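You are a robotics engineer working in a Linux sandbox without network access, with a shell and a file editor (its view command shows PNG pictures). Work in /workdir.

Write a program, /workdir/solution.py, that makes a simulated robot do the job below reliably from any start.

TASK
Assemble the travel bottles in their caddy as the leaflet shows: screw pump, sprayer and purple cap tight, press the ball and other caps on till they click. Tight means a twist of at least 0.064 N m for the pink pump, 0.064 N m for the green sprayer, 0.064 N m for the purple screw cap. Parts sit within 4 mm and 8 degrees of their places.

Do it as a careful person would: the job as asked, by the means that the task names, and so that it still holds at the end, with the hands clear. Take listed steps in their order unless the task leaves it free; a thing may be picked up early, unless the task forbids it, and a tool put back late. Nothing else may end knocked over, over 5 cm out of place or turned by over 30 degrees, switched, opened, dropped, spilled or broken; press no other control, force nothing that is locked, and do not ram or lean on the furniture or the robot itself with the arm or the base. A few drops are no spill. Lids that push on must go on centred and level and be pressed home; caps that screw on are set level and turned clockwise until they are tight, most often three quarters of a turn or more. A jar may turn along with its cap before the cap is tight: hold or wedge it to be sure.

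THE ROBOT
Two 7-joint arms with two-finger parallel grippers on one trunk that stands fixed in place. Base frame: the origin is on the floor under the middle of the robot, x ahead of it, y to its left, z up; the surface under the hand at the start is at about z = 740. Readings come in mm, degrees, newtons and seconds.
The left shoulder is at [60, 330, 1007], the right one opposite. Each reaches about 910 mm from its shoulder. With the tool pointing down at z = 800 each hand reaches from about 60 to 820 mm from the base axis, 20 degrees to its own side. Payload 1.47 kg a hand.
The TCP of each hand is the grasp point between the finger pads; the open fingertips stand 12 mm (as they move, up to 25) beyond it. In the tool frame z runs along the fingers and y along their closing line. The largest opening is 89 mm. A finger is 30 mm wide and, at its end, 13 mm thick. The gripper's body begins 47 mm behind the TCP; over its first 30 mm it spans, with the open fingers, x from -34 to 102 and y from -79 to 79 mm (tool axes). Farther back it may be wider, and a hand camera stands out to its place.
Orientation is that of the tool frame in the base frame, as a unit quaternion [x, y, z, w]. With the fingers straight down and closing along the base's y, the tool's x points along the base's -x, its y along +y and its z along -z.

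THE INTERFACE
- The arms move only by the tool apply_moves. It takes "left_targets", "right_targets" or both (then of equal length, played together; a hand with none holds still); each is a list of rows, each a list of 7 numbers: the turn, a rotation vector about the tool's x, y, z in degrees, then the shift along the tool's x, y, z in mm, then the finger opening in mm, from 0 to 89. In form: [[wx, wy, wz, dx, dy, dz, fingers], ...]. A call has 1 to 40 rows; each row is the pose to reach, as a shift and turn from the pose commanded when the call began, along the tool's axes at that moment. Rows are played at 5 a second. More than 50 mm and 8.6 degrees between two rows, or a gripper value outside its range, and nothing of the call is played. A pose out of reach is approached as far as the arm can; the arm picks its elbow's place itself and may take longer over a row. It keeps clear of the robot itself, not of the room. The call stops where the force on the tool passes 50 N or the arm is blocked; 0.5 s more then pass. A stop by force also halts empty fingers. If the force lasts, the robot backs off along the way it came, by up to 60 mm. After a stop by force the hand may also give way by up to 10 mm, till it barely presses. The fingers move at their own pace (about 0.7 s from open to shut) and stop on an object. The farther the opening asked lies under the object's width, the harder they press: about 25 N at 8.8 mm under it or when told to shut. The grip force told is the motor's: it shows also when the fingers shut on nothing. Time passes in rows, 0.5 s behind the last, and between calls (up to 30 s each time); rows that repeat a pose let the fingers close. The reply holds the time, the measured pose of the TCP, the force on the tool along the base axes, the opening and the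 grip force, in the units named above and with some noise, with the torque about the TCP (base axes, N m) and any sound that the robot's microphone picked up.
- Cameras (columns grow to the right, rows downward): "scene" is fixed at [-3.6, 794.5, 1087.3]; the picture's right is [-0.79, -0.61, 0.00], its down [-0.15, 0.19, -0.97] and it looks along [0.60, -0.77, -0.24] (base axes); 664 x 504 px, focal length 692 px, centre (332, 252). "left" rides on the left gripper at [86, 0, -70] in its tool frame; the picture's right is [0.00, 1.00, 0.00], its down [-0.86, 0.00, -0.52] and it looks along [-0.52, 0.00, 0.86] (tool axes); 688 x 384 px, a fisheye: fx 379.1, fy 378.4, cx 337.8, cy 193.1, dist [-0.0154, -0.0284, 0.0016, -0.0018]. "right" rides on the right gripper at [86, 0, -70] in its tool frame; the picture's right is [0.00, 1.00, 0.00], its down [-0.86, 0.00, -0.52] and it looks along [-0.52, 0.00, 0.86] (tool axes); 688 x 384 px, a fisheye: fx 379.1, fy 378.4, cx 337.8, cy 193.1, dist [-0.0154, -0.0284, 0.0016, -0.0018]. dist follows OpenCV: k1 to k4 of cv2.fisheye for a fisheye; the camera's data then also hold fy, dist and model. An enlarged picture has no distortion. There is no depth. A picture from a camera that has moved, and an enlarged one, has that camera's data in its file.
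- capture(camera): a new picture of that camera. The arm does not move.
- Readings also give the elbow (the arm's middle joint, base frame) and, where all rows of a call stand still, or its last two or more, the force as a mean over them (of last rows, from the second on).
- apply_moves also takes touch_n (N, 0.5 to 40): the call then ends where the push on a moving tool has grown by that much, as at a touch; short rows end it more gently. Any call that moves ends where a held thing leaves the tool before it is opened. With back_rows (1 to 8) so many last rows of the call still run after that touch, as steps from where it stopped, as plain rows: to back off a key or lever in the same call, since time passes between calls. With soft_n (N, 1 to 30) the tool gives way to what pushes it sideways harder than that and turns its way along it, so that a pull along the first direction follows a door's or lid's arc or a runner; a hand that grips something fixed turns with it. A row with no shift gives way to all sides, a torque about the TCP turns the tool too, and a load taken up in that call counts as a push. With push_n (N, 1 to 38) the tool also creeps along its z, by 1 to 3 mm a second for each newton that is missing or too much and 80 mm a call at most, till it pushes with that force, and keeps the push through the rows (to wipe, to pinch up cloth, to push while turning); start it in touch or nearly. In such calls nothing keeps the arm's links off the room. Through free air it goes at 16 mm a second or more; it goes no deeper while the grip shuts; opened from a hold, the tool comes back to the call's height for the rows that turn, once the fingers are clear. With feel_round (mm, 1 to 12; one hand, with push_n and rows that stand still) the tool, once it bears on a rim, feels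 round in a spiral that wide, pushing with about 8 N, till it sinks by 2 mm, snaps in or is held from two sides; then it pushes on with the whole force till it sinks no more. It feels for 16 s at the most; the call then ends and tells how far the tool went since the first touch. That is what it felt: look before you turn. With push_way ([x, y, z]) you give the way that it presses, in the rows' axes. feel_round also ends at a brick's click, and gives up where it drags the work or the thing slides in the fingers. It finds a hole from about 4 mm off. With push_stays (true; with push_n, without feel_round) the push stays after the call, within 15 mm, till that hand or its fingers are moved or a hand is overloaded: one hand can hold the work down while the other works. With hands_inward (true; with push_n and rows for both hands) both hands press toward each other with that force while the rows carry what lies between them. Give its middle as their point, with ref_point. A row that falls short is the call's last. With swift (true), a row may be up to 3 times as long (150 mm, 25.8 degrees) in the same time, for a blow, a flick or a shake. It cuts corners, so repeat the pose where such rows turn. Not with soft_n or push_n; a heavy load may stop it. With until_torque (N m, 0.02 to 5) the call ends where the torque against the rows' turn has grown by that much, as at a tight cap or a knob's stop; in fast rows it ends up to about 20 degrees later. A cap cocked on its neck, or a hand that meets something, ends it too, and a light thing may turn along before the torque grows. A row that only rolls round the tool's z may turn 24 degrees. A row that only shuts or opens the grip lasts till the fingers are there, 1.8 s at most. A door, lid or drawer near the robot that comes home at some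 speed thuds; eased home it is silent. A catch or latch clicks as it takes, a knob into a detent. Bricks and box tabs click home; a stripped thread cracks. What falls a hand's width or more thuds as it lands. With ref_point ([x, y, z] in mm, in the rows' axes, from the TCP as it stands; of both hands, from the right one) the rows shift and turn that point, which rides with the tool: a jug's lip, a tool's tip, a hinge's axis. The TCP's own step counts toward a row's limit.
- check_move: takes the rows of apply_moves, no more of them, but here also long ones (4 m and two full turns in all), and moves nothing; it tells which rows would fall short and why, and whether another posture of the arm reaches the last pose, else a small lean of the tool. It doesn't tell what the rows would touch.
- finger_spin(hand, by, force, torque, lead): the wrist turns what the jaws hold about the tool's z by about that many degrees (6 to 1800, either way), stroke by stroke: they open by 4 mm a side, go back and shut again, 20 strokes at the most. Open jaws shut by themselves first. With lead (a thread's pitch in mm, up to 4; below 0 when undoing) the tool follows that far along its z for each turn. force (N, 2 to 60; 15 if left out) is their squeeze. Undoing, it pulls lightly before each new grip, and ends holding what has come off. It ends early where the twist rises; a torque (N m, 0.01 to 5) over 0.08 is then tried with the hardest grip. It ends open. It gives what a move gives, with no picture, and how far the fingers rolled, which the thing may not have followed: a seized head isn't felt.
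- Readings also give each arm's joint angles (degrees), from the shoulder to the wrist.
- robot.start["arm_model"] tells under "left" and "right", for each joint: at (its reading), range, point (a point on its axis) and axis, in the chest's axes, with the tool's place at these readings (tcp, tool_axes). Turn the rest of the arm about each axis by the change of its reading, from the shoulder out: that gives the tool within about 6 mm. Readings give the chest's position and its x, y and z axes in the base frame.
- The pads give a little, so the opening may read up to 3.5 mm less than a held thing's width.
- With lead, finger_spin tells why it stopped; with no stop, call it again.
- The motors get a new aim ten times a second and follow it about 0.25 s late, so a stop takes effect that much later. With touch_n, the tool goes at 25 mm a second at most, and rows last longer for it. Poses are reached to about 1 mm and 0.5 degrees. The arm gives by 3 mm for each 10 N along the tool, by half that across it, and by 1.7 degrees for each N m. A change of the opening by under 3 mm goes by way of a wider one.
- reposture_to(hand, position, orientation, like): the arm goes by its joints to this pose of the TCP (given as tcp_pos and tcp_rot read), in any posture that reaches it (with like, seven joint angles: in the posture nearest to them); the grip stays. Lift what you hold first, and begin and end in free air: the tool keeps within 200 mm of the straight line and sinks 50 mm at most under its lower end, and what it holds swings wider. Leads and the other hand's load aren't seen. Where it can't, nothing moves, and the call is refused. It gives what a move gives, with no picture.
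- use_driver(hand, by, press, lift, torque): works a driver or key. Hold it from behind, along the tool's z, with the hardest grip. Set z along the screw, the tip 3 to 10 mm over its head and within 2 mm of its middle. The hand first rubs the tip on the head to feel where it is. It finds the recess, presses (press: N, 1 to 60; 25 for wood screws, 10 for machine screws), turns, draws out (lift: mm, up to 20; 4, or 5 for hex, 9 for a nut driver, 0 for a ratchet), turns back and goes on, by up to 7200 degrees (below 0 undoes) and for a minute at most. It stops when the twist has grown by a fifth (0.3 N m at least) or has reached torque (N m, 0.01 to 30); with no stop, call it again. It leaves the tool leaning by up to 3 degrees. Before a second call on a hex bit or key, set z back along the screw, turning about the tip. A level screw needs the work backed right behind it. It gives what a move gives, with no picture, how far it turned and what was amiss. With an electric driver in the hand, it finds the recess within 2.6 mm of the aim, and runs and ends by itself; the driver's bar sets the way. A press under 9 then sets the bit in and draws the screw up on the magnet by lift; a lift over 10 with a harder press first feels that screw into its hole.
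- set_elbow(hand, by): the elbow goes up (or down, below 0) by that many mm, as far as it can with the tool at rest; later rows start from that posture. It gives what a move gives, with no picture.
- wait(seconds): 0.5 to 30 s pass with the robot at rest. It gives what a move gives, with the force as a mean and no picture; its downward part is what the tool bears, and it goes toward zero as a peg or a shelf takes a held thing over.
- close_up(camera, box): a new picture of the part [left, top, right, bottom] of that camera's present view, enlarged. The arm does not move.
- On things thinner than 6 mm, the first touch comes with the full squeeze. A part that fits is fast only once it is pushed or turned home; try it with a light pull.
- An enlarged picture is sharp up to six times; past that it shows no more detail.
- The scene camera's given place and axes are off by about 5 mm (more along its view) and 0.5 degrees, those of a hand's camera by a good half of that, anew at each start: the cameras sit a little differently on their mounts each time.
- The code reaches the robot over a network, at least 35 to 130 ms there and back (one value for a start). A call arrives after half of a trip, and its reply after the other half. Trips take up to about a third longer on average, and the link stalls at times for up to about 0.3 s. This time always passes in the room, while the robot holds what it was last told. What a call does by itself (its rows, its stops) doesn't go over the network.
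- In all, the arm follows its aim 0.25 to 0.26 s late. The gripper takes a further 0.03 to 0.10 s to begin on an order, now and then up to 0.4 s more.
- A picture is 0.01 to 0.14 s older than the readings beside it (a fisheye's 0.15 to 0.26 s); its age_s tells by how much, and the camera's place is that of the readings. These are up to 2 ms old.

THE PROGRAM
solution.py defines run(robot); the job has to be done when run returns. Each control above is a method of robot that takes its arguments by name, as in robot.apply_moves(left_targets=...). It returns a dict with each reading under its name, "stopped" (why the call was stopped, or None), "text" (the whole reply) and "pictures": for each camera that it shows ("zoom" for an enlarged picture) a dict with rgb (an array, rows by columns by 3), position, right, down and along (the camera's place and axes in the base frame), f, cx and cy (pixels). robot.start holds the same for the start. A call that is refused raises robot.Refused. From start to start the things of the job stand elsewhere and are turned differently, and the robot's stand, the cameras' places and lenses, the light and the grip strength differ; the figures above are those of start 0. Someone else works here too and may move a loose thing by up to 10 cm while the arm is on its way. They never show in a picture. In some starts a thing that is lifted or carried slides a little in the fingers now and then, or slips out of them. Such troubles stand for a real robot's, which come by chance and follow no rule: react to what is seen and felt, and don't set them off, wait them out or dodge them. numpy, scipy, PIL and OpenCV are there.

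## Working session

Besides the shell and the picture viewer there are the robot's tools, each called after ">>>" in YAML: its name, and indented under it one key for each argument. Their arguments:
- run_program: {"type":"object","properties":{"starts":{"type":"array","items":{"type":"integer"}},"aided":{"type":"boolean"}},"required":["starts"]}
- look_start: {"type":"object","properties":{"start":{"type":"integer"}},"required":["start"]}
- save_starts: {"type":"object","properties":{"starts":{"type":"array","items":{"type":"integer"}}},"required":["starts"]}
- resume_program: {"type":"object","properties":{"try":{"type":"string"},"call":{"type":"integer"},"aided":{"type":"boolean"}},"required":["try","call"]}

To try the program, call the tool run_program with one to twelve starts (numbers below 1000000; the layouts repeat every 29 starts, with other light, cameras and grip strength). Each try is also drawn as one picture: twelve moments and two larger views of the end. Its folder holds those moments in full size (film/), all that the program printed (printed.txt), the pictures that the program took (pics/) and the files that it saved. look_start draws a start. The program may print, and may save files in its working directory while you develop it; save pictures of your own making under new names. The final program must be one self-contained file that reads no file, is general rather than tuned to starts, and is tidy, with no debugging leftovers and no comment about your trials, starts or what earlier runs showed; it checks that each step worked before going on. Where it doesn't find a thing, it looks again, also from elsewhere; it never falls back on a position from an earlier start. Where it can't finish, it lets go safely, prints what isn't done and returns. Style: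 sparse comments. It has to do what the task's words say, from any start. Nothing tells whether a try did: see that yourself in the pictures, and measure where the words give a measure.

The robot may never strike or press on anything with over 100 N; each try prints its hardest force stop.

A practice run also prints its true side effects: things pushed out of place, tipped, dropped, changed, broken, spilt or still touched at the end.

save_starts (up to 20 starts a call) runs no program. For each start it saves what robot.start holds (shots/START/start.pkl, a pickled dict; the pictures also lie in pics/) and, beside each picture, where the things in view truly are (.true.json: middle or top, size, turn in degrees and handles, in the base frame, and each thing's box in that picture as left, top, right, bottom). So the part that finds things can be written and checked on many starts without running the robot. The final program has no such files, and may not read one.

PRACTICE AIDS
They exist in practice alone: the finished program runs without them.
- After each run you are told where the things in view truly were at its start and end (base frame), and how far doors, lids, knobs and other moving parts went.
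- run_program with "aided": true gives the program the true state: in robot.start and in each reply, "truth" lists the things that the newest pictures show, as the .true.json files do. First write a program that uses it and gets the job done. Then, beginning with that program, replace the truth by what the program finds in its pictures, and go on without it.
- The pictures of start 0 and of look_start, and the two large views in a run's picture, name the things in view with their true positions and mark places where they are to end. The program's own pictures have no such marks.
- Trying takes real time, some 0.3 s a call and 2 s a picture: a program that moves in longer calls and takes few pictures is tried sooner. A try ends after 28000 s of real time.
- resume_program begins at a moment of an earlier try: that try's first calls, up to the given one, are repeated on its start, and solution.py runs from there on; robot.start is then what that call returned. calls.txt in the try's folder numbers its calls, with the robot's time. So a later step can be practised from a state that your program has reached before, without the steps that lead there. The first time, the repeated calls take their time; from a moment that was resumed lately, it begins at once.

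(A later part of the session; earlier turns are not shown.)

```bash
cd /workdir/dev; ls; wc -l p*.py; cat build.py; cat ed.py; cat lg.sh; cat show.py
```

```text
__pycache__
bak
build.py
cat.py
collect.py
cover.py
crops.py
devwrap.py
dl.py
e.py
ed.py
elb.py
ends.pkl
errs.py
ex.py
fake.py
fk.py
lg.sh
lib0.py
m_left_0.png
m_left_16.png
m_left_24.png
m_left_8.png
m_right_0.png
m_right_16.png
m_right_24.png
m_right_8.png
m_scene_0.png
m_scene_12.png
m_scene_18.png
m_scene_24.png
m_scene_6.png
mont.py
p1_arm.py
p2_shapes.py
p3_view.py
p4_things.py
p5_scene.py
p6_plan.py
p7_job.py
pa.sh
pa0.txt
pa1.txt
plan_all.py
rect.py
refind.py
show.py
t1.py
t2.py
t3.py
t4.py
t5.py
t6.py
t7.py
t8.py
t9.py
t_cal.py
t_caps.py
t_caps2.py
t_caps3.py
t_col.py
t_col2.py
t_ends.py
t_ends2.py
t_ends3.py
topmap.py
truth.py
v.png
v1.png
x_caps.py
x_survey.py
  295 p1_arm.py
  126 p2_shapes.py
  218 p3_view.py
  108 p4_things.py
  315 p5_scene.py
  133 p6_plan.py
  607 p7_job.py
   58 plan_all.py
 1860 total
import sys,glob
s=''.join(open(f).read() for f in sorted(glob.glob('/workdir/dev/p[1-9]_*.py')))
if 'final' not in sys.argv:
    for a in sys.argv[1:]: s+='\n'+open(f'/workdir/dev/{a}.py').read()
    s+=open('/workdir/dev/devwrap.py').read()
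compile(s,'solution.py','exec'); open('/workdir/solution.py','w').write(s); print(len(s.split('\n')),'lines')
def sub(f,a,b,n=1):
    s=open(f).read(); assert s.count(a)>=1,(f,a); open(f,'w').write(s.replace(a,b) if n==0 else s.replace(a,b,n))
def block(f,a,b,new):
    s=open(f).read(); i=s.index(a); j=s.index(b,i+1) if b else len(s); open(f,'w').write(s[:i]+new+s[j:])
P1,P2,P3,P4,P5,P6,P7='p1_arm.py p2_shapes.py p3_view.py p4_things.py p5_scene.py p6_plan.py p7_job.py'.split()
# lg.sh RUN FROM TO [width]: log between calls
awk -v a=$2 -v b=$3 '{ if (match($0,/#[0-9]+ /)) n=substr($0,RSTART+1,RLENGTH-2)+0; if (n>=a && n<=b) print }' $(ls -d /workdir/runs/*_start$1 | tail -1)/log.txt | sed -e 's/^ *//' -e 's/  */ /g' -e 's/the force on the tool changed by as much as was asked; the commanded pose is now the pose measured/touch/' | cut -c1-${4:-200}
import sys,pickle,glob,cv2,numpy as np
sys.path.insert(0,'/workdir/dev'); from cat import cat
def rundir(r): return sorted(glob.glob(f'/workdir/runs/*{r}' if 'start' in r else f'/workdir/runs/*_start{r}'))[-1]
def meta(d):
    m=pickle.load(open(d+'/meta.pkl','rb')); files=sorted((f for f in glob.glob(d+'/pics/*.png') if 'scene' not in f),key=lambda f:(int(f.split('/')[-1].split('_')[0]),f))
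    assert len(files)==len(m['views']),(len(files),len(m['views']))
    for v,f in zip(m['views'],files): v['file']=f
    return m
if __name__=='__main__':
    ims=[]; d=None
    for a in sys.argv[3:]:
        if a.startswith('s'): d=rundir(a[1:] if 'start' not in a else a[1:]); M={v['n']:v for v in meta(d)['views']}; continue
        n=int(a); im=cv2.imread(M[n]['file']); s=int(sys.argv[2])/max(im.shape[:2]); im=cv2.resize(im,None,fx=s,fy=s,interpolation=cv2.INTER_AREA if s<1 else cv2.INTER_CUBIC)
        marks=M[n]['marks']
        for k,m in enumerate(marks):
            for u in m.astype(float): cv2.circle(im,tuple((((u+.5)*s-.5)*16).astype(int).tolist()),14,[(0,0,255),(0,255,255),(255,255,0),(0,255,0)][(len(marks)-1-k)%4],-1,cv2.LINE_AA,4)
        cv2.putText(im,a,(4,16),0,.6,(255,255,255),2); ims.append(im)
    cat('/workdir/dev/v.png',ims,int(sys.argv[1]),1)
```

```bash
cd /workdir/dev; cat p1_arm.py p2_shapes.py
```

```text
"""Assembles the travel bottle set: bottles into the caddy, pump, sprayer, ball, screw cap, press caps."""
import collections
import copy
import functools
import itertools

import cv2
import numpy as np
from scipy import ndimage
from scipy.optimize import least_squares
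from scipy.spatial import ConvexHull
from scipy.spatial.transform import Rotation

UP = np.array([0.0, 0.0, 1.0])
DOWN_TOOL = np.diag([-1.0, 1.0, -1.0])
LENS = np.array([86.0, 0.0, -70.0])
ARM_REACH = 636.0
TABLE = 740.0

# log(red / green) and log(blue / green), with white at zero
CHROMA = {'white': (0.0, 0.0), 'felt': (-0.11, 0.14), 'wood': (0.10, -0.16), 'pink': (0.44, 0.17),
          'green': (-0.42, -0.15), 'purple': (0.16, 0.40), 'lilac': (0.11, 0.26)}
LAYERS = [*CHROMA, 'dark', 'light']
CUPS = {'pink': -59.5, 'green': 0.0, 'purple': 59.5}
HOLDER = (-75.5, 0.0, 11.0)
SLANTS = (0, 180, *(side * slant for slant in (20, 35, 45, 55, 70, 80, 90, 100, 110, 135, 160) for side in (1, -1)))
# hand poses of a survey: x and y from the board's middle, z, the camera's bearing, the lean
SURVEY = ((40, 220, 1030, -135, 0), (120, 150, 1070, 0, 30), (-120, 300, 1030, 0, 30), (-120, 220, 1070, 45, 15),
          (40, 220, 1070, 45, 0))
EASY_JOINTS = [-80.0, 25.0, 120.0, 115.0, -20.0, 80.0, 20.0]
COMFORT, PATIENCE = 8.0, 7
CREEP = np.array([12.0, 0.0, 0.0])  # how far screwing tends to shift the caddy
PRESS, SCREW_PUSH, TIGHT = 16.0, 13.0, 0.10


class Trouble(Exception):
    """A step did not go as planned."""


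def unit(v):
    v = np.asarray(v, float)
    return v / np.sqrt((v * v).sum(-1, keepdims=True) + 1e-18)


def cross(a, b):
    return a.take([1, 2, 0], -1) * b.take([2, 0, 1], -1) - a.take([2, 0, 1], -1) * b.take([1, 2, 0], -1)


def turn(rotvec):
    return Rotation.from_rotvec(rotvec, degrees=True).as_matrix()


def rotvec(matrix):
    return Rotation.from_matrix(matrix).as_rotvec(degrees=True)


def heading(degrees):
    a = np.radians(degrees)
    return np.stack([np.cos(a), np.sin(a), np.zeros_like(a)], -1)


def bearing(v):
    return np.degrees(np.arctan2(v[..., 1], v[..., 0]))


def wrap(degrees):
    return (degrees + 180.0) % 360.0 - 180.0


def angle(a, b):
    return np.degrees(np.arccos(np.clip(np.sum(unit(a) * unit(b), -1), -1, 1)))


def swing(a, b):
    """Rotation vector of the shortest turn from direction a to direction b."""
    return unit(cross(a, b)) * np.asarray(angle(a, b))[..., None]


def alike(axes, R, degrees):
    return np.einsum('...ij,ij->...', axes, R) > 1 + 2 * np.cos(np.radians(degrees))


def attitude(yaw, lean=(0.0, 0.0, 0.0)):
    """Tool axes: pointing down with the camera towards the bearing yaw, then leant by a rotation vector."""
    return turn(lean) @ turn(np.multiply.outer(np.asarray(yaw) - 180.0, UP)) @ DOWN_TOOL


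def yaw_and_lean(R):
    lean = swing(-UP, R[..., :, 2])
    return bearing(np.einsum('...ji,...j->...i', turn(lean), R[..., :, 0])), lean


def fingertip(opening):
    """How far the fingertips stand beyond the TCP; they swing on 55 mm links."""
    return np.sqrt(55.0 ** 2 - (opening / 2 - 9.0) ** 2) - 30.0


class Arm:
    def __init__(self, job, side):
        self.job, self.robot, self.side = job, job.robot, side
        self.sign = 1.0 if side == 'left' else -1.0
        start = self.robot.start
        self.shoulder = np.array(start['chest position']) + start['arm_model'][side]['point'][0]
        self.aim_p, self.aim_R = self.pose()
        self.opening = 89.0
        self.mount, self.cast = np.zeros(6), np.zeros(2)
        self.first_view = View(self, start['pictures'][side])
        self.part = self.load = None

    def reading(self, name):
        return self.job.reply[f'{self.side}_{name}']

    def pose(self):
        return np.array(self.reading('tcp_pos')), Rotation.from_quat(self.reading('tcp_rot')).as_matrix()

    def outward(self, p):
        return bearing(np.asarray(p) - self.shoulder)

    def stretch(self, p, R):
        """Distance from the shoulder to the wrist for a tool pose."""
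        z = R[..., :, 2]
        d = p - 247.0 * z - self.shoulder
        along = np.sum(d * z, -1)
        across = np.linalg.norm(d - along[..., None] * z, axis=-1)
        return np.hypot(across - 76.0, along)

    def wrist(self, p, R, near=0.0):
        """The camera's bearing from the outward direction; the last joint ends at about half a turn."""
        return near + wrap(yaw_and_lean(R)[0] - self.outward(p) - near)

    def wrist_now(self):
        return self.wrist(self.aim_p, self.aim_R, self.sign * self.reading('joint angles')[6])

    def cramped(self):
        return max(map(abs, self.reading('joint angles')[:5:2])) > 145.0 or self.reading('elbow')[2] < 1100.0

    def tuck(self, lowest=0.0):
        """Raises an elbow that is low or swings towards the wall; returns how many rows are safe from there."""
        _, y, z = self.reading('elbow')
        if z < lowest or y > self.job.scene.wall - 200.0 and z < 1280.0:
            self.job.call('set_elbow', hand=self.side, by=300.0)
        return int(np.clip((self.job.scene.wall - 130.0 - self.reading('elbow')[1]) / 15.0, 4, 39))

    def unwind(self):
        """Rises, and goes by the joints to a posture that leaves them room on all sides."""
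        if self.aim_p[2] < 980.0:
            self.go(self.drawn_in(np.array([*self.aim_p[:2], 990.0]), self.aim_R))
        p = np.array([430.0, 130.0 * self.sign, 1040.0])
        R = attitude(self.outward(p))
        for _ in range(2):
            try:
                reply = self.job.call('reposture_to', hand=self.side, position=p.tolist(), like=EASY_JOINTS,
                                      orientation=Rotation.from_matrix(R).as_quat().tolist())
                self.arrived((p, R), reply)
                return
            except self.robot.Refused:
                self.go(p, R)

    def drawn_in(self, p, R, least=0.0):
        """The point, moved towards the shoulder till it is in easy reach."""
        points = p - np.arange(least, 400.0, 10.0)[:, None] * heading(self.outward(p))
        return points[np.argmax(self.stretch(points, R) < ARM_REACH - 12)]

    def path(self, goals, step=48.0):
        """Poses from the present aim through the goals, never turning through the last joint's stop."""
        p0, R0, w0 = self.aim_p, self.aim_R, self.wrist_now()
        poses = []
        for p1, R1 in goals:
            w1 = self.wrist(p1, R1, w0)
            if abs(w1) > 172 and abs(w1) > abs(w0) + 5:
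                w1 = wrap(w1)
            yaw0, yaw1 = self.outward(p0) + w0, self.outward(p1) + w1
            lean0, lean1 = yaw_and_lean(R0)[1], yaw_and_lean(R1)[1]
            tilt = np.linalg.norm(lean1 - lean0)
            n = int(max(np.linalg.norm(p1 - p0) / step, tilt / 6.0)) + 1
            spare = np.sqrt(max((8.0 * n) ** 2 - tilt ** 2, 0.0)) * (1.0 if tilt < 1 else 0.7)
            roll = np.sign(yaw1 - yaw0) * max(abs(yaw1 - yaw0) - spare, 0.0)
            if abs(roll) > 16:
                rolls = int(abs(roll) / 23.0) + 1
            else:
                n, roll, rolls = n + int(np.ceil(abs(roll) / 4.0)), 0.0, 0
            first = p0[2] >= p1[2] - 20 and abs(w1) < abs(w0) or p0[2] > p1[2] + 20
            if first:
                poses += [(p0, attitude(yaw0 + roll * k / rolls, lean0)) for k in range(1, rolls + 1)]
            a, b = (yaw0 + roll, yaw1) if first else (yaw0, yaw1 - roll)
            for t in np.arange(1, n + 1) / n:
                poses.append((p0 + t * (p1 - p0), attitude(a + t * (b - a), lean0 + t * (lean1 - lean0))))
            if not first:
                poses += [(p1, attitude(b + roll * k / rolls, lean1)) for k in range(1, rolls + 1)]
            p0, R0, w0 = p1, R1, w1
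        return poses

    def rows(self, poses):
        rows, last = [], np.zeros(3)
        for p, R in poses:
            short = rotvec(self.aim_R.T @ R)
            last = min((short, short - 360.0 * unit(short)), key=lambda r: np.linalg.norm(r - last))
            rows.append([*last.tolist(), *(self.aim_R.T @ (p - self.aim_p)).tolist(), float(self.opening)])
        return rows

    def can_follow(self, poses):
        picked = poses[::-(len(poses) // 40 + 1)][::-1]
        try:
            reply = self.robot.check_move(**{f'{self.side}_targets': self.rows(picked)})
        except self.robot.Refused:
            return False
        return 'fall short' not in reply['text']

    def play(self, poses, **options):
        """Runs the poses; returns why they were cut short, or None."""
        for k in range(0, len(poses), 40):
            chunk = poses[k:k + 40]
            reply = self.job.call('apply_moves', **{f'{self.side}_targets': self.rows(chunk)}, **options)
            cut = self.arrived(chunk[-1], reply, 'push_n' in options)
            if cut:
                return cut
        return None

    def arrived(self, goal, reply, pushed=False):
        """Keeps track of the commanded pose, which the rows of the next call start from."""
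        p, R = self.pose()
        cut = reply['stopped'] or ('out of reach' if f'{self.side} hand out of reach' in reply['text'] else None)
        self.aim_p, self.aim_R = goal
        if cut or pushed:
            self.aim_p = p
            if angle(R[:, 0], self.aim_R[:, 0]) > 0.5 or angle(R[:, 2], self.aim_R[:, 2]) > 1.0:
                self.aim_R = R
        elif np.linalg.norm(self.reading('contact_force')) < 2.5:
            miss = p - self.aim_p
            self.aim_p = self.aim_p + np.where(abs(miss) > 3.0, 0.8, 0.2) * miss
            slant = rotvec(R @ self.aim_R.T)
            self.aim_R = turn(slant * (1.0 if np.linalg.norm(slant) > 1.0 else 0.3)) @ self.aim_R
        return cut

    def go(self, p=None, R=None, step=48.0, **options):
        goal = (self.aim_p if p is None else np.asarray(p, float), self.aim_R if R is None else R)
        return self.play(self.path([goal], step), **options)

    def steer(self, p, R=None, **options):
        """Like go, but reckoned from where the tool really is."""
        now_p, now_R = self.pose()
        return self.go(self.aim_p + p - now_p, None if R is None else R @ now_R.T @ self.aim_R, **options)

    def trim(self, p, tolerance):
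        for _ in range(5):
            miss = p - self.pose()[0]
            size = np.linalg.norm(miss * [1, 1, 0.5])
            if size < tolerance:
                return
            self.play([(self.aim_p + miss * (0.9 if size > 1.5 else 0.5), self.aim_R)] * 2)

    def rolled(self, degrees, step):
        count = int(np.ceil(degrees / step))
        return [(self.aim_p, self.aim_R @ turn(degrees * k / count * UP)) for k in range(1, count + 1)]

    def push(self, force, rows, **options):
        """Creeps straight down with that force."""
        return self.play([(self.aim_p, self.aim_R)] * min(int(rows), 40), push_n=force,
                         push_way=(-self.aim_R[2]).tolist(), **options)

    def grip(self, opening):
        self.opening = opening
        self.play([(self.aim_p, self.aim_R)])
        return self.reading('width')

    def grips(self, part):
        return -4.0 < self.reading('width') - 2 * part.radius < 2.5

    def held(self):
        p, R = self.pose()
        return self.load.at(p + R @ self.load.p, R @ self.load.R)

    def hold(self, part):
        """Notes how a part lies in the hand; the pads centre it."""
        p, R = self.pose()
        axis = unit(R.T @ part.axis * [1, 0, 1])
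        middle = np.mean(part.grip)
        self.load = part.at(R.T @ (part.point(middle * UP) - p) * [1, 0, 1] - axis * middle, upright(axis))

    def points(self):
        if self.load is None:
            return hand_points(max(round(self.opening), 10))
        return np.concatenate([hand_points(self.load.spread), self.load.point(self.load.skin)])

    def look(self, points=None):
        """A picture from the hand camera, enlarged to the points if there are any."""
        self.job.call('wait', seconds=0.5)
        if points is None:
            return View(self, self.job.call('capture', camera=self.side)['pictures'][self.side])
        (p, R), first = self.pose(), self.first_view
        pixels, size = first.project(first.p + (points - p) @ R @ first.R.T), first.rgb.shape[1::-1]
        low = np.clip(pixels.min(0) - 30, 0, np.subtract(size, 60))
        high = np.clip(pixels.max(0) + 30, low + 60, size)
        reply = self.job.call('close_up', camera=self.side, box=[int(v) for v in (*low, *high)])
        return View(self, reply['pictures']['zoom'])


def within(points, low, high):
    x, y, z = np.moveaxis(points, -1, 0)
    return (x > low[0]) & (x < high[0]) & (y > low[1]) & (y < high[1]) & (z > low[2]) & (z < high[2])


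class Solid:
    """A convex piece of a thing. 'dark' and 'light' are flat marks, such as a mouth; no colour means not looked for."""

    def __init__(self, colour, corners):
        self.colour, self.corners = colour, np.array(corners, float)
        self.planes = np.unique(ConvexHull(self.corners).equations.round(4), axis=0)
        self.low, self.high = self.corners.min(0), self.corners.max(0)

    def gap(self, points, far):
        """Distance of points from the piece, up to far; negative inside."""
        gaps = np.full(points.shape[:-1], far, np.float32)
        near = within(points, self.low - far, self.high + far)
        gaps[near] = np.minimum((points[near] @ self.planes[:, :3].T + self.planes[:, 3]).max(-1), far)
        return gaps

    def hit(self, eye, rays):
        rate = rays @ self.planes[:, :3].T + 1e-12
        t = -(self.planes[:, :3] @ eye + self.planes[:, 3]) / rate
        enter, leave = np.where(rate < 0, t, 0.0).max(-1), np.where(rate > 0, t, np.inf).min(-1)
        return np.where(enter < leave, enter, np.inf)

    def outline(self, eye, spacing):
        """Points of the silhouette as seen from eye, and their outward normals."""
        d = self.corners - eye
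        along = unit(unit(d).mean(0))
        a = unit(cross(along, np.array([0.31, 0.83, 0.46])))
        flat = d @ np.array([a, cross(along, a)]).T / np.maximum(d @ along, 1.0)[:, None]
        order = cv2.convexHull(flat.astype(np.float32), returnPoints=False)[:, 0]
        start, edge = d[order], d[np.roll(order, -1)] - d[order]
        normal = cross(edge, start)
        length = np.linalg.norm(normal, axis=1) / np.linalg.norm(start, axis=1)
        normal = unit(normal) * np.sign(-normal @ along)[:, None]
        ends = np.cumsum(length)
        count = int(ends[-1] / spacing) + 4
        s = (np.arange(count) + 0.5) * ends[-1] / count
        k = np.searchsorted(ends, s)
        return eye + start[k] + edge[k] * (1 - (ends[k] - s) / length[k])[:, None], normal[k]


def round_solid(colour, *rings, at=(0.0, 0.0)):
    circle = heading(np.arange(0.0, 360.0, 15.0)) * 1.005
    return Solid(colour, np.concatenate([circle * r + [*at, z] for z, r in rings]))


def disc(colour, z, r, at=(0.0, 0.0)):
    return round_solid(colour, (z - 0.05, r), (z + 0.05, r), at=at)


def box(colour, xs, ys, zs):
    return Solid(colour, [(x, y, z) for x in xs for y in ys for z in zs])


def rounded_rectangle(half_x, half_y, radius, z):
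    directions = heading(np.arange(11.25, 360.0, 22.5))
    return np.sign(directions) * [half_x - radius, half_y - radius, 0] + directions * radius + z * UP


class Thing:
    """A rigid thing; p and R place its own frame, whose z is up when it stands as it should."""

    def __init__(self, name, solids, spacing=2.5):
        self.name, self.solids, self.spacing = name, solids, spacing
        self.body = [s for s in solids if s.colour not in ('dark', 'light')]
        self.corners = np.concatenate([s.corners for s in self.body])
        self.middle = (self.corners.min(0) + self.corners.max(0)) / 2
        self.size = np.linalg.norm(self.corners - self.middle, axis=1).max()
        self.p, self.R = None, np.eye(3)

    @property
    def axis(self):
        return self.R[:, 2]

    @property
    def centre(self):
        return self.point(self.middle)

    def point(self, local):
        return self.p + np.asarray(local, float) @ self.R.T

    def local(self, points):
        return (points - self.p) @ self.R

    def at(self, p, R):
        twin = copy.copy(self)
        twin.p, twin.R = np.array(p, float), R
        return twin

    def gap(self, points, far=20.0):
        corners = self.point(self.corners)
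        gaps = np.full(points.shape[:-1], far, np.float32)
        near = within(points, corners.min(0) - far, corners.max(0) + far)
        if near.any():
            local = self.local(points[near])
            gaps[near] = np.min([s.gap(local, far) for s in self.body], 0)
        return gaps

    def hides(self, eye, points):
        rays, d = points - eye, self.centre - eye
        if np.linalg.norm(cross(unit(rays), d), axis=-1).min(initial=np.inf) > self.size:
            return np.zeros(len(points), bool)
        return np.min([s.hit(self.local(eye), rays @ self.R) for s in self.body], 0) < 0.99

    def outline(self, view, others=()):
        """The edges that show in a view: points, outward normals and the colour inside."""
        eye = self.local(view.eye)
        solids = [s for s in self.solids if s.colour]
        pieces = [s.outline(eye, self.spacing) for s in solids]
        points, normals = (np.concatenate(column) for column in zip(*pieces))
        colours = np.repeat([LAYERS.index(s.colour) for s in solids], [len(p) for p, _ in pieces])
        rays = points + 0.8 * normals - eye
        shown = np.ones(len(points), bool)
        for solid in (s for s in self.body if s.colour):
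            t = solid.hit(eye, rays)
            shown &= np.where(colours == LAYERS.index(solid.colour), np.isinf(t), t > 1 - 2.5 / np.linalg.norm(eye))
        points, normals = self.point(points), normals @ self.R.T
        shown &= view.clear(points)
        for other in others:
            shown[shown] = ~other.hides(view.eye, (points + 0.8 * normals)[shown])
        return points[shown], normals[shown], colours[shown]
```

```bash
cd /workdir/dev; cat p3_view.py p4_things.py
```

```text
class View:
    """One picture of a hand camera."""

    def __init__(self, arm, picture):
        self.arm, self.rgb = arm, picture['rgb']
        self.given_eye = np.array(picture['position'])
        self.given_axes = np.array([picture[k] for k in ('right', 'down', 'along')])
        self.p, self.R = arm.pose()
        self.focal = np.array([picture['f'], picture.get('fy', picture['f'])])
        self.centre = np.array([picture['cx'], picture['cy']])
        self.dist = np.array(picture['dist'], float) if picture.get('model') == 'fisheye' else None
        self.layers = {}
        self.place()
        self.mask = np.zeros(self.rgb.shape[:2], np.uint8)
        self.mask[4:-4, 4:-4] = 255
        self.cover(finger_boxes(arm.reading('width')))

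    def cover(self, pieces):
        """Leaves out what lies behind convex pieces, given by their corners in the tool frame."""
        for corners in pieces:
            uv = self.project(self.p + corners @ self.R.T).clip(-5000, 5000).astype(np.int32)
            cv2.fillConvexPoly(self.mask, cv2.convexHull(uv), 0)

    def place(self):
        self.eye = self.given_eye + self.R @ self.arm.mount[:3]
        self.axes = self.given_axes @ turn(self.R @ self.arm.mount[3:]).T

    def project(self, points):
        d = np.asarray(points - self.eye, np.float32).reshape(-1, 3)
        x, y, z = self.axes.astype(np.float32) @ d.T
        if self.dist is None:
            scale = 1 / np.maximum(z, 1e-3)
        else:
            r = np.sqrt(x * x + y * y + 1e-9)
            t = np.minimum(np.arctan2(r, z), 1.25)
            (k1, k2, k3, k4), s = self.dist.tolist(), t * t
            scale = t * (1 + s * (k1 + s * (k2 + s * (k3 + s * k4)))) / r
        (fx, fy), (cx, cy) = self.focal.tolist(), self.centre.tolist()
        return np.stack([x * scale * fx + cx, y * scale * fy + cy], -1).reshape(*np.shape(points)[:-1], 2)

    def ground(self, pixels, z):
        q = (np.asarray(pixels, float) - self.centre) / self.focal
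        if self.dist is not None:
            q = cv2.fisheye.undistortPoints(q.reshape(-1, 1, 2), np.eye(3), self.dist).reshape(q.shape)
        d = np.concatenate([q, np.ones_like(q[..., :1])], -1) @ self.axes
        return self.eye + d * (z - self.eye[2]) / np.minimum(d[..., 2:], -1e-3)

    def pixel_size(self, point):
        return np.linalg.norm(point - self.eye) / self.focal[0]

    def sample(self, image, points):
        uv = self.project(points).reshape(-1, 2)
        padded = np.resize(uv, (len(uv) // 512 + 1, 512, 2))
        values = cv2.remap(image, padded, None, cv2.INTER_LINEAR, borderMode=cv2.BORDER_REPLICATE)
        return values.ravel()[:len(uv)].reshape(points.shape[:-1])

    def clear(self, points):
        return self.sample(self.mask, points) > 250

    def logs(self):
        return np.log(cv2.GaussianBlur(self.rgb.astype(np.float32), (0, 0), 0.7) + 8.0)

    def layer(self, colour):
        """Each pixel's share of a colour, or its darkness or lightness, from 0 to 255."""
        if colour not in self.layers:
            logs = self.logs()
            if colour in ('dark', 'light'):
                share = (logs.mean(-1) - 2.6) / 3.0
                share = share if colour == 'light' else 1 - share
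            else:
                chroma = logs[..., ::2] - logs[..., 1:2] - self.arm.cast.astype(np.float32)
                own = np.array(CHROMA[colour], np.float32)
                rivals = [np.array(c, np.float32) for name, c in CHROMA.items()
                          if name not in (colour, 'lilac') and {name, colour} != {'lilac', 'purple'}]
                share = 2 * np.min([(chroma - c) @ ((own - c) / np.sum((own - c) ** 2)) for c in rivals], 0) - 0.5
            self.layers[colour] = (share.clip(0, 1) * 255).astype(np.uint8)
        return self.layers[colour]

    def share(self, colour, points):
        return self.sample(self.layer(colour), points) / (50.0 if colour in ('dark', 'light') else 255.0)

    def shares(self, colours, points):
        """Like share, with a layer's number for each entry of the first axis."""
        values = np.zeros(points.shape[:-1], np.float32)
        for k in np.unique(colours):
            values[colours == k] = self.share(LAYERS[k], points[colours == k])
        return values


def finger_boxes(opening):
    tip, w = fingertip(opening), opening / 2
    spans = ((16.0, (w - 0.5, w + 15.0), (tip - 42.0, tip + 1.0)), (14.0, (w, w + 36.0), (-48.0, tip - 30.0)))
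    return [np.array([(x, side * y, z) for x in (-half, half) for y in ys for z in zs])
            for half, ys, zs in spans for side in (-1, 1)]


def colour_cast(views):
    """The camera's chroma of white, from the blue felt and the table in its pictures."""
    logs = np.concatenate([v.logs()[::3, ::3].reshape(-1, 3) for v in views])
    logs = logs[(logs[:, 1] > 4.1) & (logs.max(1) < 5.5)]
    edges = np.arange(-0.605, 0.61, 0.01)
    counts = ndimage.gaussian_filter(np.histogram2d(*(logs[:, ::2] - logs[:, 1:2]).T, [edges, edges])[0], 1.0)
    both = (counts * np.roll(counts, (-20, 29), (0, 1)) ** 0.3)[35:59, 63:85]
    felt = np.array(np.unravel_index(both.argmax(), both.shape)) + [-25, 3]
    return felt / 100.0 - CHROMA['felt']


def felt_matches(views, board):
    """Pixel pairs that show the same spot of the felt in two views."""
    grid = board.point(np.stack([*np.mgrid[-300:300, -160:160], np.zeros((600, 320))], -1))
    maps = []
    for view in views:
        light = view.sample(view.logs().mean(-1), grid)
        felt = (ndimage.uniform_filter(view.share('felt', grid), 5) > 0.5) & view.clear(grid)
        maps.append((cv2.GaussianBlur(light, (0, 0), 0.8) - cv2.GaussianBlur(light, (0, 0), 3.0),
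                     cv2.erode(felt.astype(np.uint8), np.ones((37, 37)))))
    matches = []
    for i, j in zip(*np.triu_indices(len(views), 1)):
        spots = np.argwhere((maps[i][1] & maps[j][1])[34:-34:16, 34:-34:16]) * 16 + 34
        pairs = []
        for r, c in spots[::len(spots) // 30 + 1]:
            fit = cv2.matchTemplate(maps[j][0][r - 34:r + 35, c - 34:c + 35], maps[i][0][r - 16:r + 17, c - 16:c + 17],
                                    cv2.TM_CCOEFF_NORMED)
            a, b = np.unravel_index(fit.argmax(), fit.shape)
            if fit[a, b] > 0.45 and 0 < a < 36 and 0 < b < 36:
                shift = [a - 18 + peak(*fit[a - 1:a + 2, b]), b - 18 + peak(*fit[a, b - 1:b + 2]), 0]
                pairs.append((grid[r, c], grid[r, c] + board.R @ shift))
        if pairs:
            pairs = np.array(pairs)
            matches.append((views[i], views[i].project(pairs[:, 0]), views[j], views[j].project(pairs[:, 1])))
    return matches


def peak(before, top, after):
    return (after - before) / np.maximum(2 * (2 * top - before - after), 1e-6)


def calibrate(arms, views, board):
    """Finds how the cameras really sit on the hands, and the height of the felt."""
    matches = felt_matches(views, board)
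    height = board.p[2]

    def misses(x):
        for arm, mount in zip(arms, x[:-1].reshape(-1, 6)):
            arm.mount = mount * [1, 1, 1, 0.1, 0.1, 0.1]
        for view in views:
            view.place()
        gaps = [(a.ground(u, height + x[-1]) - b.ground(v, height + x[-1]))[:, :2].ravel() for a, u, b, v in matches]
        return np.concatenate(gaps + [0.1 * x])

    best = least_squares(misses, np.zeros(6 * len(arms) + 1), loss='soft_l1', f_scale=0.3, max_nfev=30).x
    misses(best)
    board.p[2] = height + best[-1]


def edges(thing, view, reach, others=()):
    """For each edge point of the thing: the offset to the best edge in the picture, and that edge's contrast."""
    points, normals, colours = thing.outline(view, others)
    if not len(points):
        return points, normals, np.zeros(0), np.zeros(0)
    step = reach / 8
    wide = int(np.clip(np.ceil(2.5 * view.pixel_size(thing.centre) / step), 3, 24))
    offsets = (np.arange(-9 - wide, 9 + wide) + 0.5) * step
    sums = np.pad(view.shares(colours, points[:, None] + offsets[:, None] * normals[:, None]), ((0, 0), (1, 0))).cumsum(1)
    contrast = (2 * sums[:, wide:-wide] - sums[:, :-2 * wide] - sums[:, 2 * wide:]) / wide
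    k = (contrast * (1 - 0.3 * np.linspace(-1, 1, 19) ** 2))[:, 1:-1].argmax(1) + 1
    before, top, after = (contrast[np.arange(len(k)), k + d] for d in (-1, 0, 1))
    return points, normals, (k - 9 + peak(before, top, after).clip(-1, 1)) * step, top.clip(0, 1)


def fit(thing, views, reaches=(6, 4, 2.5, 1.5), shift=10.0, twist=15.0, others=(), axes=np.eye(3)):
    """Moves the thing onto its edges in the views. shift and twist: how far it may be off, along and about the axes."""
    loose = np.concatenate([np.broadcast_to(shift, 3), np.radians(np.broadcast_to(twist, 3)), [0.25]])
    moved = np.zeros(7)
    for reach in reaches if views else ():
        centre = thing.centre
        found = [edges(thing, view, reach, others) for view in views]
        points, normals, offset, contrast = (np.concatenate(column) for column in zip(*found))
        noise = np.concatenate([np.full(len(f[0]), 0.3 + v.pixel_size(centre)) for f, v in zip(found, views)])
        rows = np.column_stack([normals @ axes, cross(points - centre, normals) @ axes, np.ones(len(points))])
        step, moved[6] = np.zeros(7), 0.0
        for tolerance in (1.0, 0.5, 0.3):
            weight = (contrast / noise) ** 2 / (1 + ((offset - rows @ step) / (tolerance * reach)) ** 2)
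            step = np.linalg.solve((rows.T * weight) @ rows + np.diag(loose ** -2.0),
                                   (rows.T * weight) @ offset - moved / loose ** 2)
        moved += step
        rotation = turn(np.degrees(axes @ step[3:6]))
        thing.p, thing.R = centre + axes @ step[:3] + rotation @ (thing.p - centre), rotation @ thing.R
    return likeness(thing, views, others)


def likeness(thing, views, others=(), reach=1.0):
    """How well the thing's edges show where it is thought to be, from 0 to 1."""
    contrast = np.concatenate([edges(thing, view, reach, others)[3] for view in views] + [np.zeros(8)])
    return contrast.mean()


def sweep(thing, views, turns, shifts, blur):
    """The best of many placings of the thing: turned to each of turns about its centre, then shifted."""
    centre, tried = thing.centre, []
    for R in turns:
        twin = thing.at(centre - R @ thing.middle, R)
        twin.spacing = thing.spacing * 2.5
        total, count = np.zeros(len(shifts)), 8
        for view in views:
            points, normals, colours = twin.outline(view)
            probes = points[:, None, None] + shifts[:, None] + np.array([[-blur], [blur]]) * normals[:, None, None]
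            values = view.shares(colours, probes)
            total, count = total + (values[..., 0] - values[..., 1]).clip(-0.3, 1).sum(0), count + len(points)
        tried.append((total.max() / count, thing.at(twin.p + shifts[total.argmax()], R)))
    return max(tried, key=lambda pair: pair[0])[1]


def lattice(half, step, heights=(0.0,)):
    line = np.arange(-half, half + 0.1, step)
    return np.array([(x, y, z) for x in line for y in line for z in heights])


class Part(Thing):
    """A round part. Its origin is the middle of its lower end (for a pump, of its collar).

    grip: the stretch of its axis that the fingers may hold; spread: their opening as they come and leave.
    entry, rest, home: its heights over the cup's floor where it begins to fit, sits loosely, and is fast."""

    def __init__(self, name, kind, colour, solids, radius, grip, heights, cup=None, screws=False):
        super().__init__(name, solids)
        self.kind, self.colour, self.cup, self.screws = kind, colour, cup or colour, screws
        self.radius, self.grip, self.spread = radius, grip, round(2 * radius + 10)
        self.entry, self.rest, self.home = heights
        self.tried, self.shelved, self.handles, self.handled = [], [], [], False
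        rings = [solid.corners.reshape(-1, 24, 3)[:, ::3] for solid in self.body]
        self.skin = np.concatenate([np.linspace(a, b, int((b - a)[0, 2] / 8) + 2)
                                    for solid in rings for a, b in zip(solid, solid[1:])]).reshape(-1, 3)
        self.middle = np.mean(grip) * UP
        self.size = np.linalg.norm(self.corners - self.middle, axis=1).max()

    def variants(self):
        """The part as it is held to be put on, then as it may be held in tight places, only to be moved."""
        twins = [self]
        for margin in (10, 5):
            for radius, grip in [(self.radius, self.grip)] * (margin < 10) + self.handles:
                twins.append(self.at(self.p, self.R))
                twins[-1].radius, twins[-1].grip, twins[-1].spread = radius, grip, round(2 * radius + margin)
        return twins


def make_bottle(colour):
    solids = [round_solid(colour, (0, 16.5), (0.5, 17), (59, 17), (62, 14)), round_solid(colour, (62, 8.5), (76, 8.5)),
              disc('dark', 76, 6)]
    return Part(f'{colour} bottle', 'bottle', colour, solids, 17.0, (2.0, 59.0), (24.0, 0.0, 0.0))


def make_pump(name, colour, head):
    solids = [round_solid(colour, (0, 12.5), (17.5, 12.5)), round_solid('white', (-50.5, 1.6), (-8, 1.6)),
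              round_solid('white', (-9, 1.6), (-5.5, 3.4), (0, 3.4)), round_solid('white', (17.5, 9.6), (24.5, 9.6)),
              round_solid('white', (head[0], 6.2), (head[1], 6.2))]
    pump = Part(name, 'pump', colour, solids, 12.5, (0.0, 17.5), (76.0, 69.5, 64.3), screws=True)
    pump.handles = [(6.2, head), (1.6, (-50.0, -10.0))]
    return pump


def make_cap(name, colour, height, screws=False):
    solids = [round_solid(colour, (0, 12.5), (height - 1.5, 12.5), (height, 11.0)), disc('dark', 0, 10.0)]
    heights = (86.0, 70.0, 64.3) if screws else (88.8, 82.5, 81.8)
    return Part(name, 'cap', colour, solids, 12.5, (0.0, height - 1.5), heights, screws=screws)


def make_ball():
    solids = [round_solid('white', (7, 7.5), (15, 7.5), (18, 5.5)), round_solid('white', (0, 5.8), (7, 5.8))]
    return Part('roller ball', 'ball', 'white', solids, 7.5, (8.7, 14.3), (76.0, 69.0, 69.0), cup='purple')


def make_steps():
    """The parts, in the steps of the leaflet."""
    return [[make_bottle(colour) for colour in CUPS],
            [make_pump('pink pump', 'pink', (29.5, 39.5)), make_pump('green sprayer', 'green', (24.5, 37.5))],
            [make_ball()], [make_cap('purple screw cap', 'purple', 31.0, screws=True)],
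            [make_cap('green cap', 'green', 26.0), make_cap('pink cap', 'pink', 28.0)]]


def make_caddy():
    solids = [box('white', (-92, 92), (-28, 28), (0, 4))]
    for colour, x in CUPS.items():
        solids += [round_solid('white', (4, 21), (28, 21), at=(x, 0)), box(colour, (x - 14, x + 14), (-26, -23), (4, 15)),
                   disc('light', 28, 21, at=(x, 0)), disc('dark', 28, 18, at=(x, 0))]
    caddy = Thing('caddy', solids, 3.5)
    caddy.radius, caddy.spread = 21.0, 52
    return caddy


def make_board():
    return Thing('board', [box('felt', (-277.0, 277.0), (-137.0, 137.0), (-0.2, 0.0))], 12.0)


def make_rack():
    return Thing('rack', [box('white', (-95.5, 95.5), (-28, 28), (0, 4)), box('wood', (-30, 88), (-20, 20), (60, 64)),
                          box('wood', (-30, -25), (-20, 20), (4, 60)), box('wood', (83, 88), (-20, 20), (4, 60)),
                          round_solid('wood', (4, 10), (18, 10), at=HOLDER[:2])], 4.0)


def make_leaflet():
    return Thing('leaflet', [Solid('white', [(x, y, z) for y in (-210, 210) for x, z in ((0, 0), (96, 265), (192, 0))])], 12.0)


def make_basket():
    return Thing('basket', [Solid('white', np.concatenate([rounded_rectangle(150, 120, 25, 0),
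                                                           rounded_rectangle(155, 125, 30, 90)])),
                            round_solid(None, (80, 95), (120, 80), (148, 40), at=(22, 8))], 12.0)


def make_shirt():
    return Thing('shirt', [box('lilac', (-172, 172), (-138, 138), (0, 39))], 12.0)


def upright(axis):
    """Axes of a round part whose own axis points the given way."""
    return turn(swing(UP, unit(axis) + [1e-6, 0, 0]))


def joined(things):
    """Several things as one, in the frame of the first."""
    first = things[0]
    solids = [Solid(s.colour, first.local(t.point(s.corners))) for t in things for s in t.solids]
    return Thing(first.name, solids, first.spacing).at(first.p, first.R)
```

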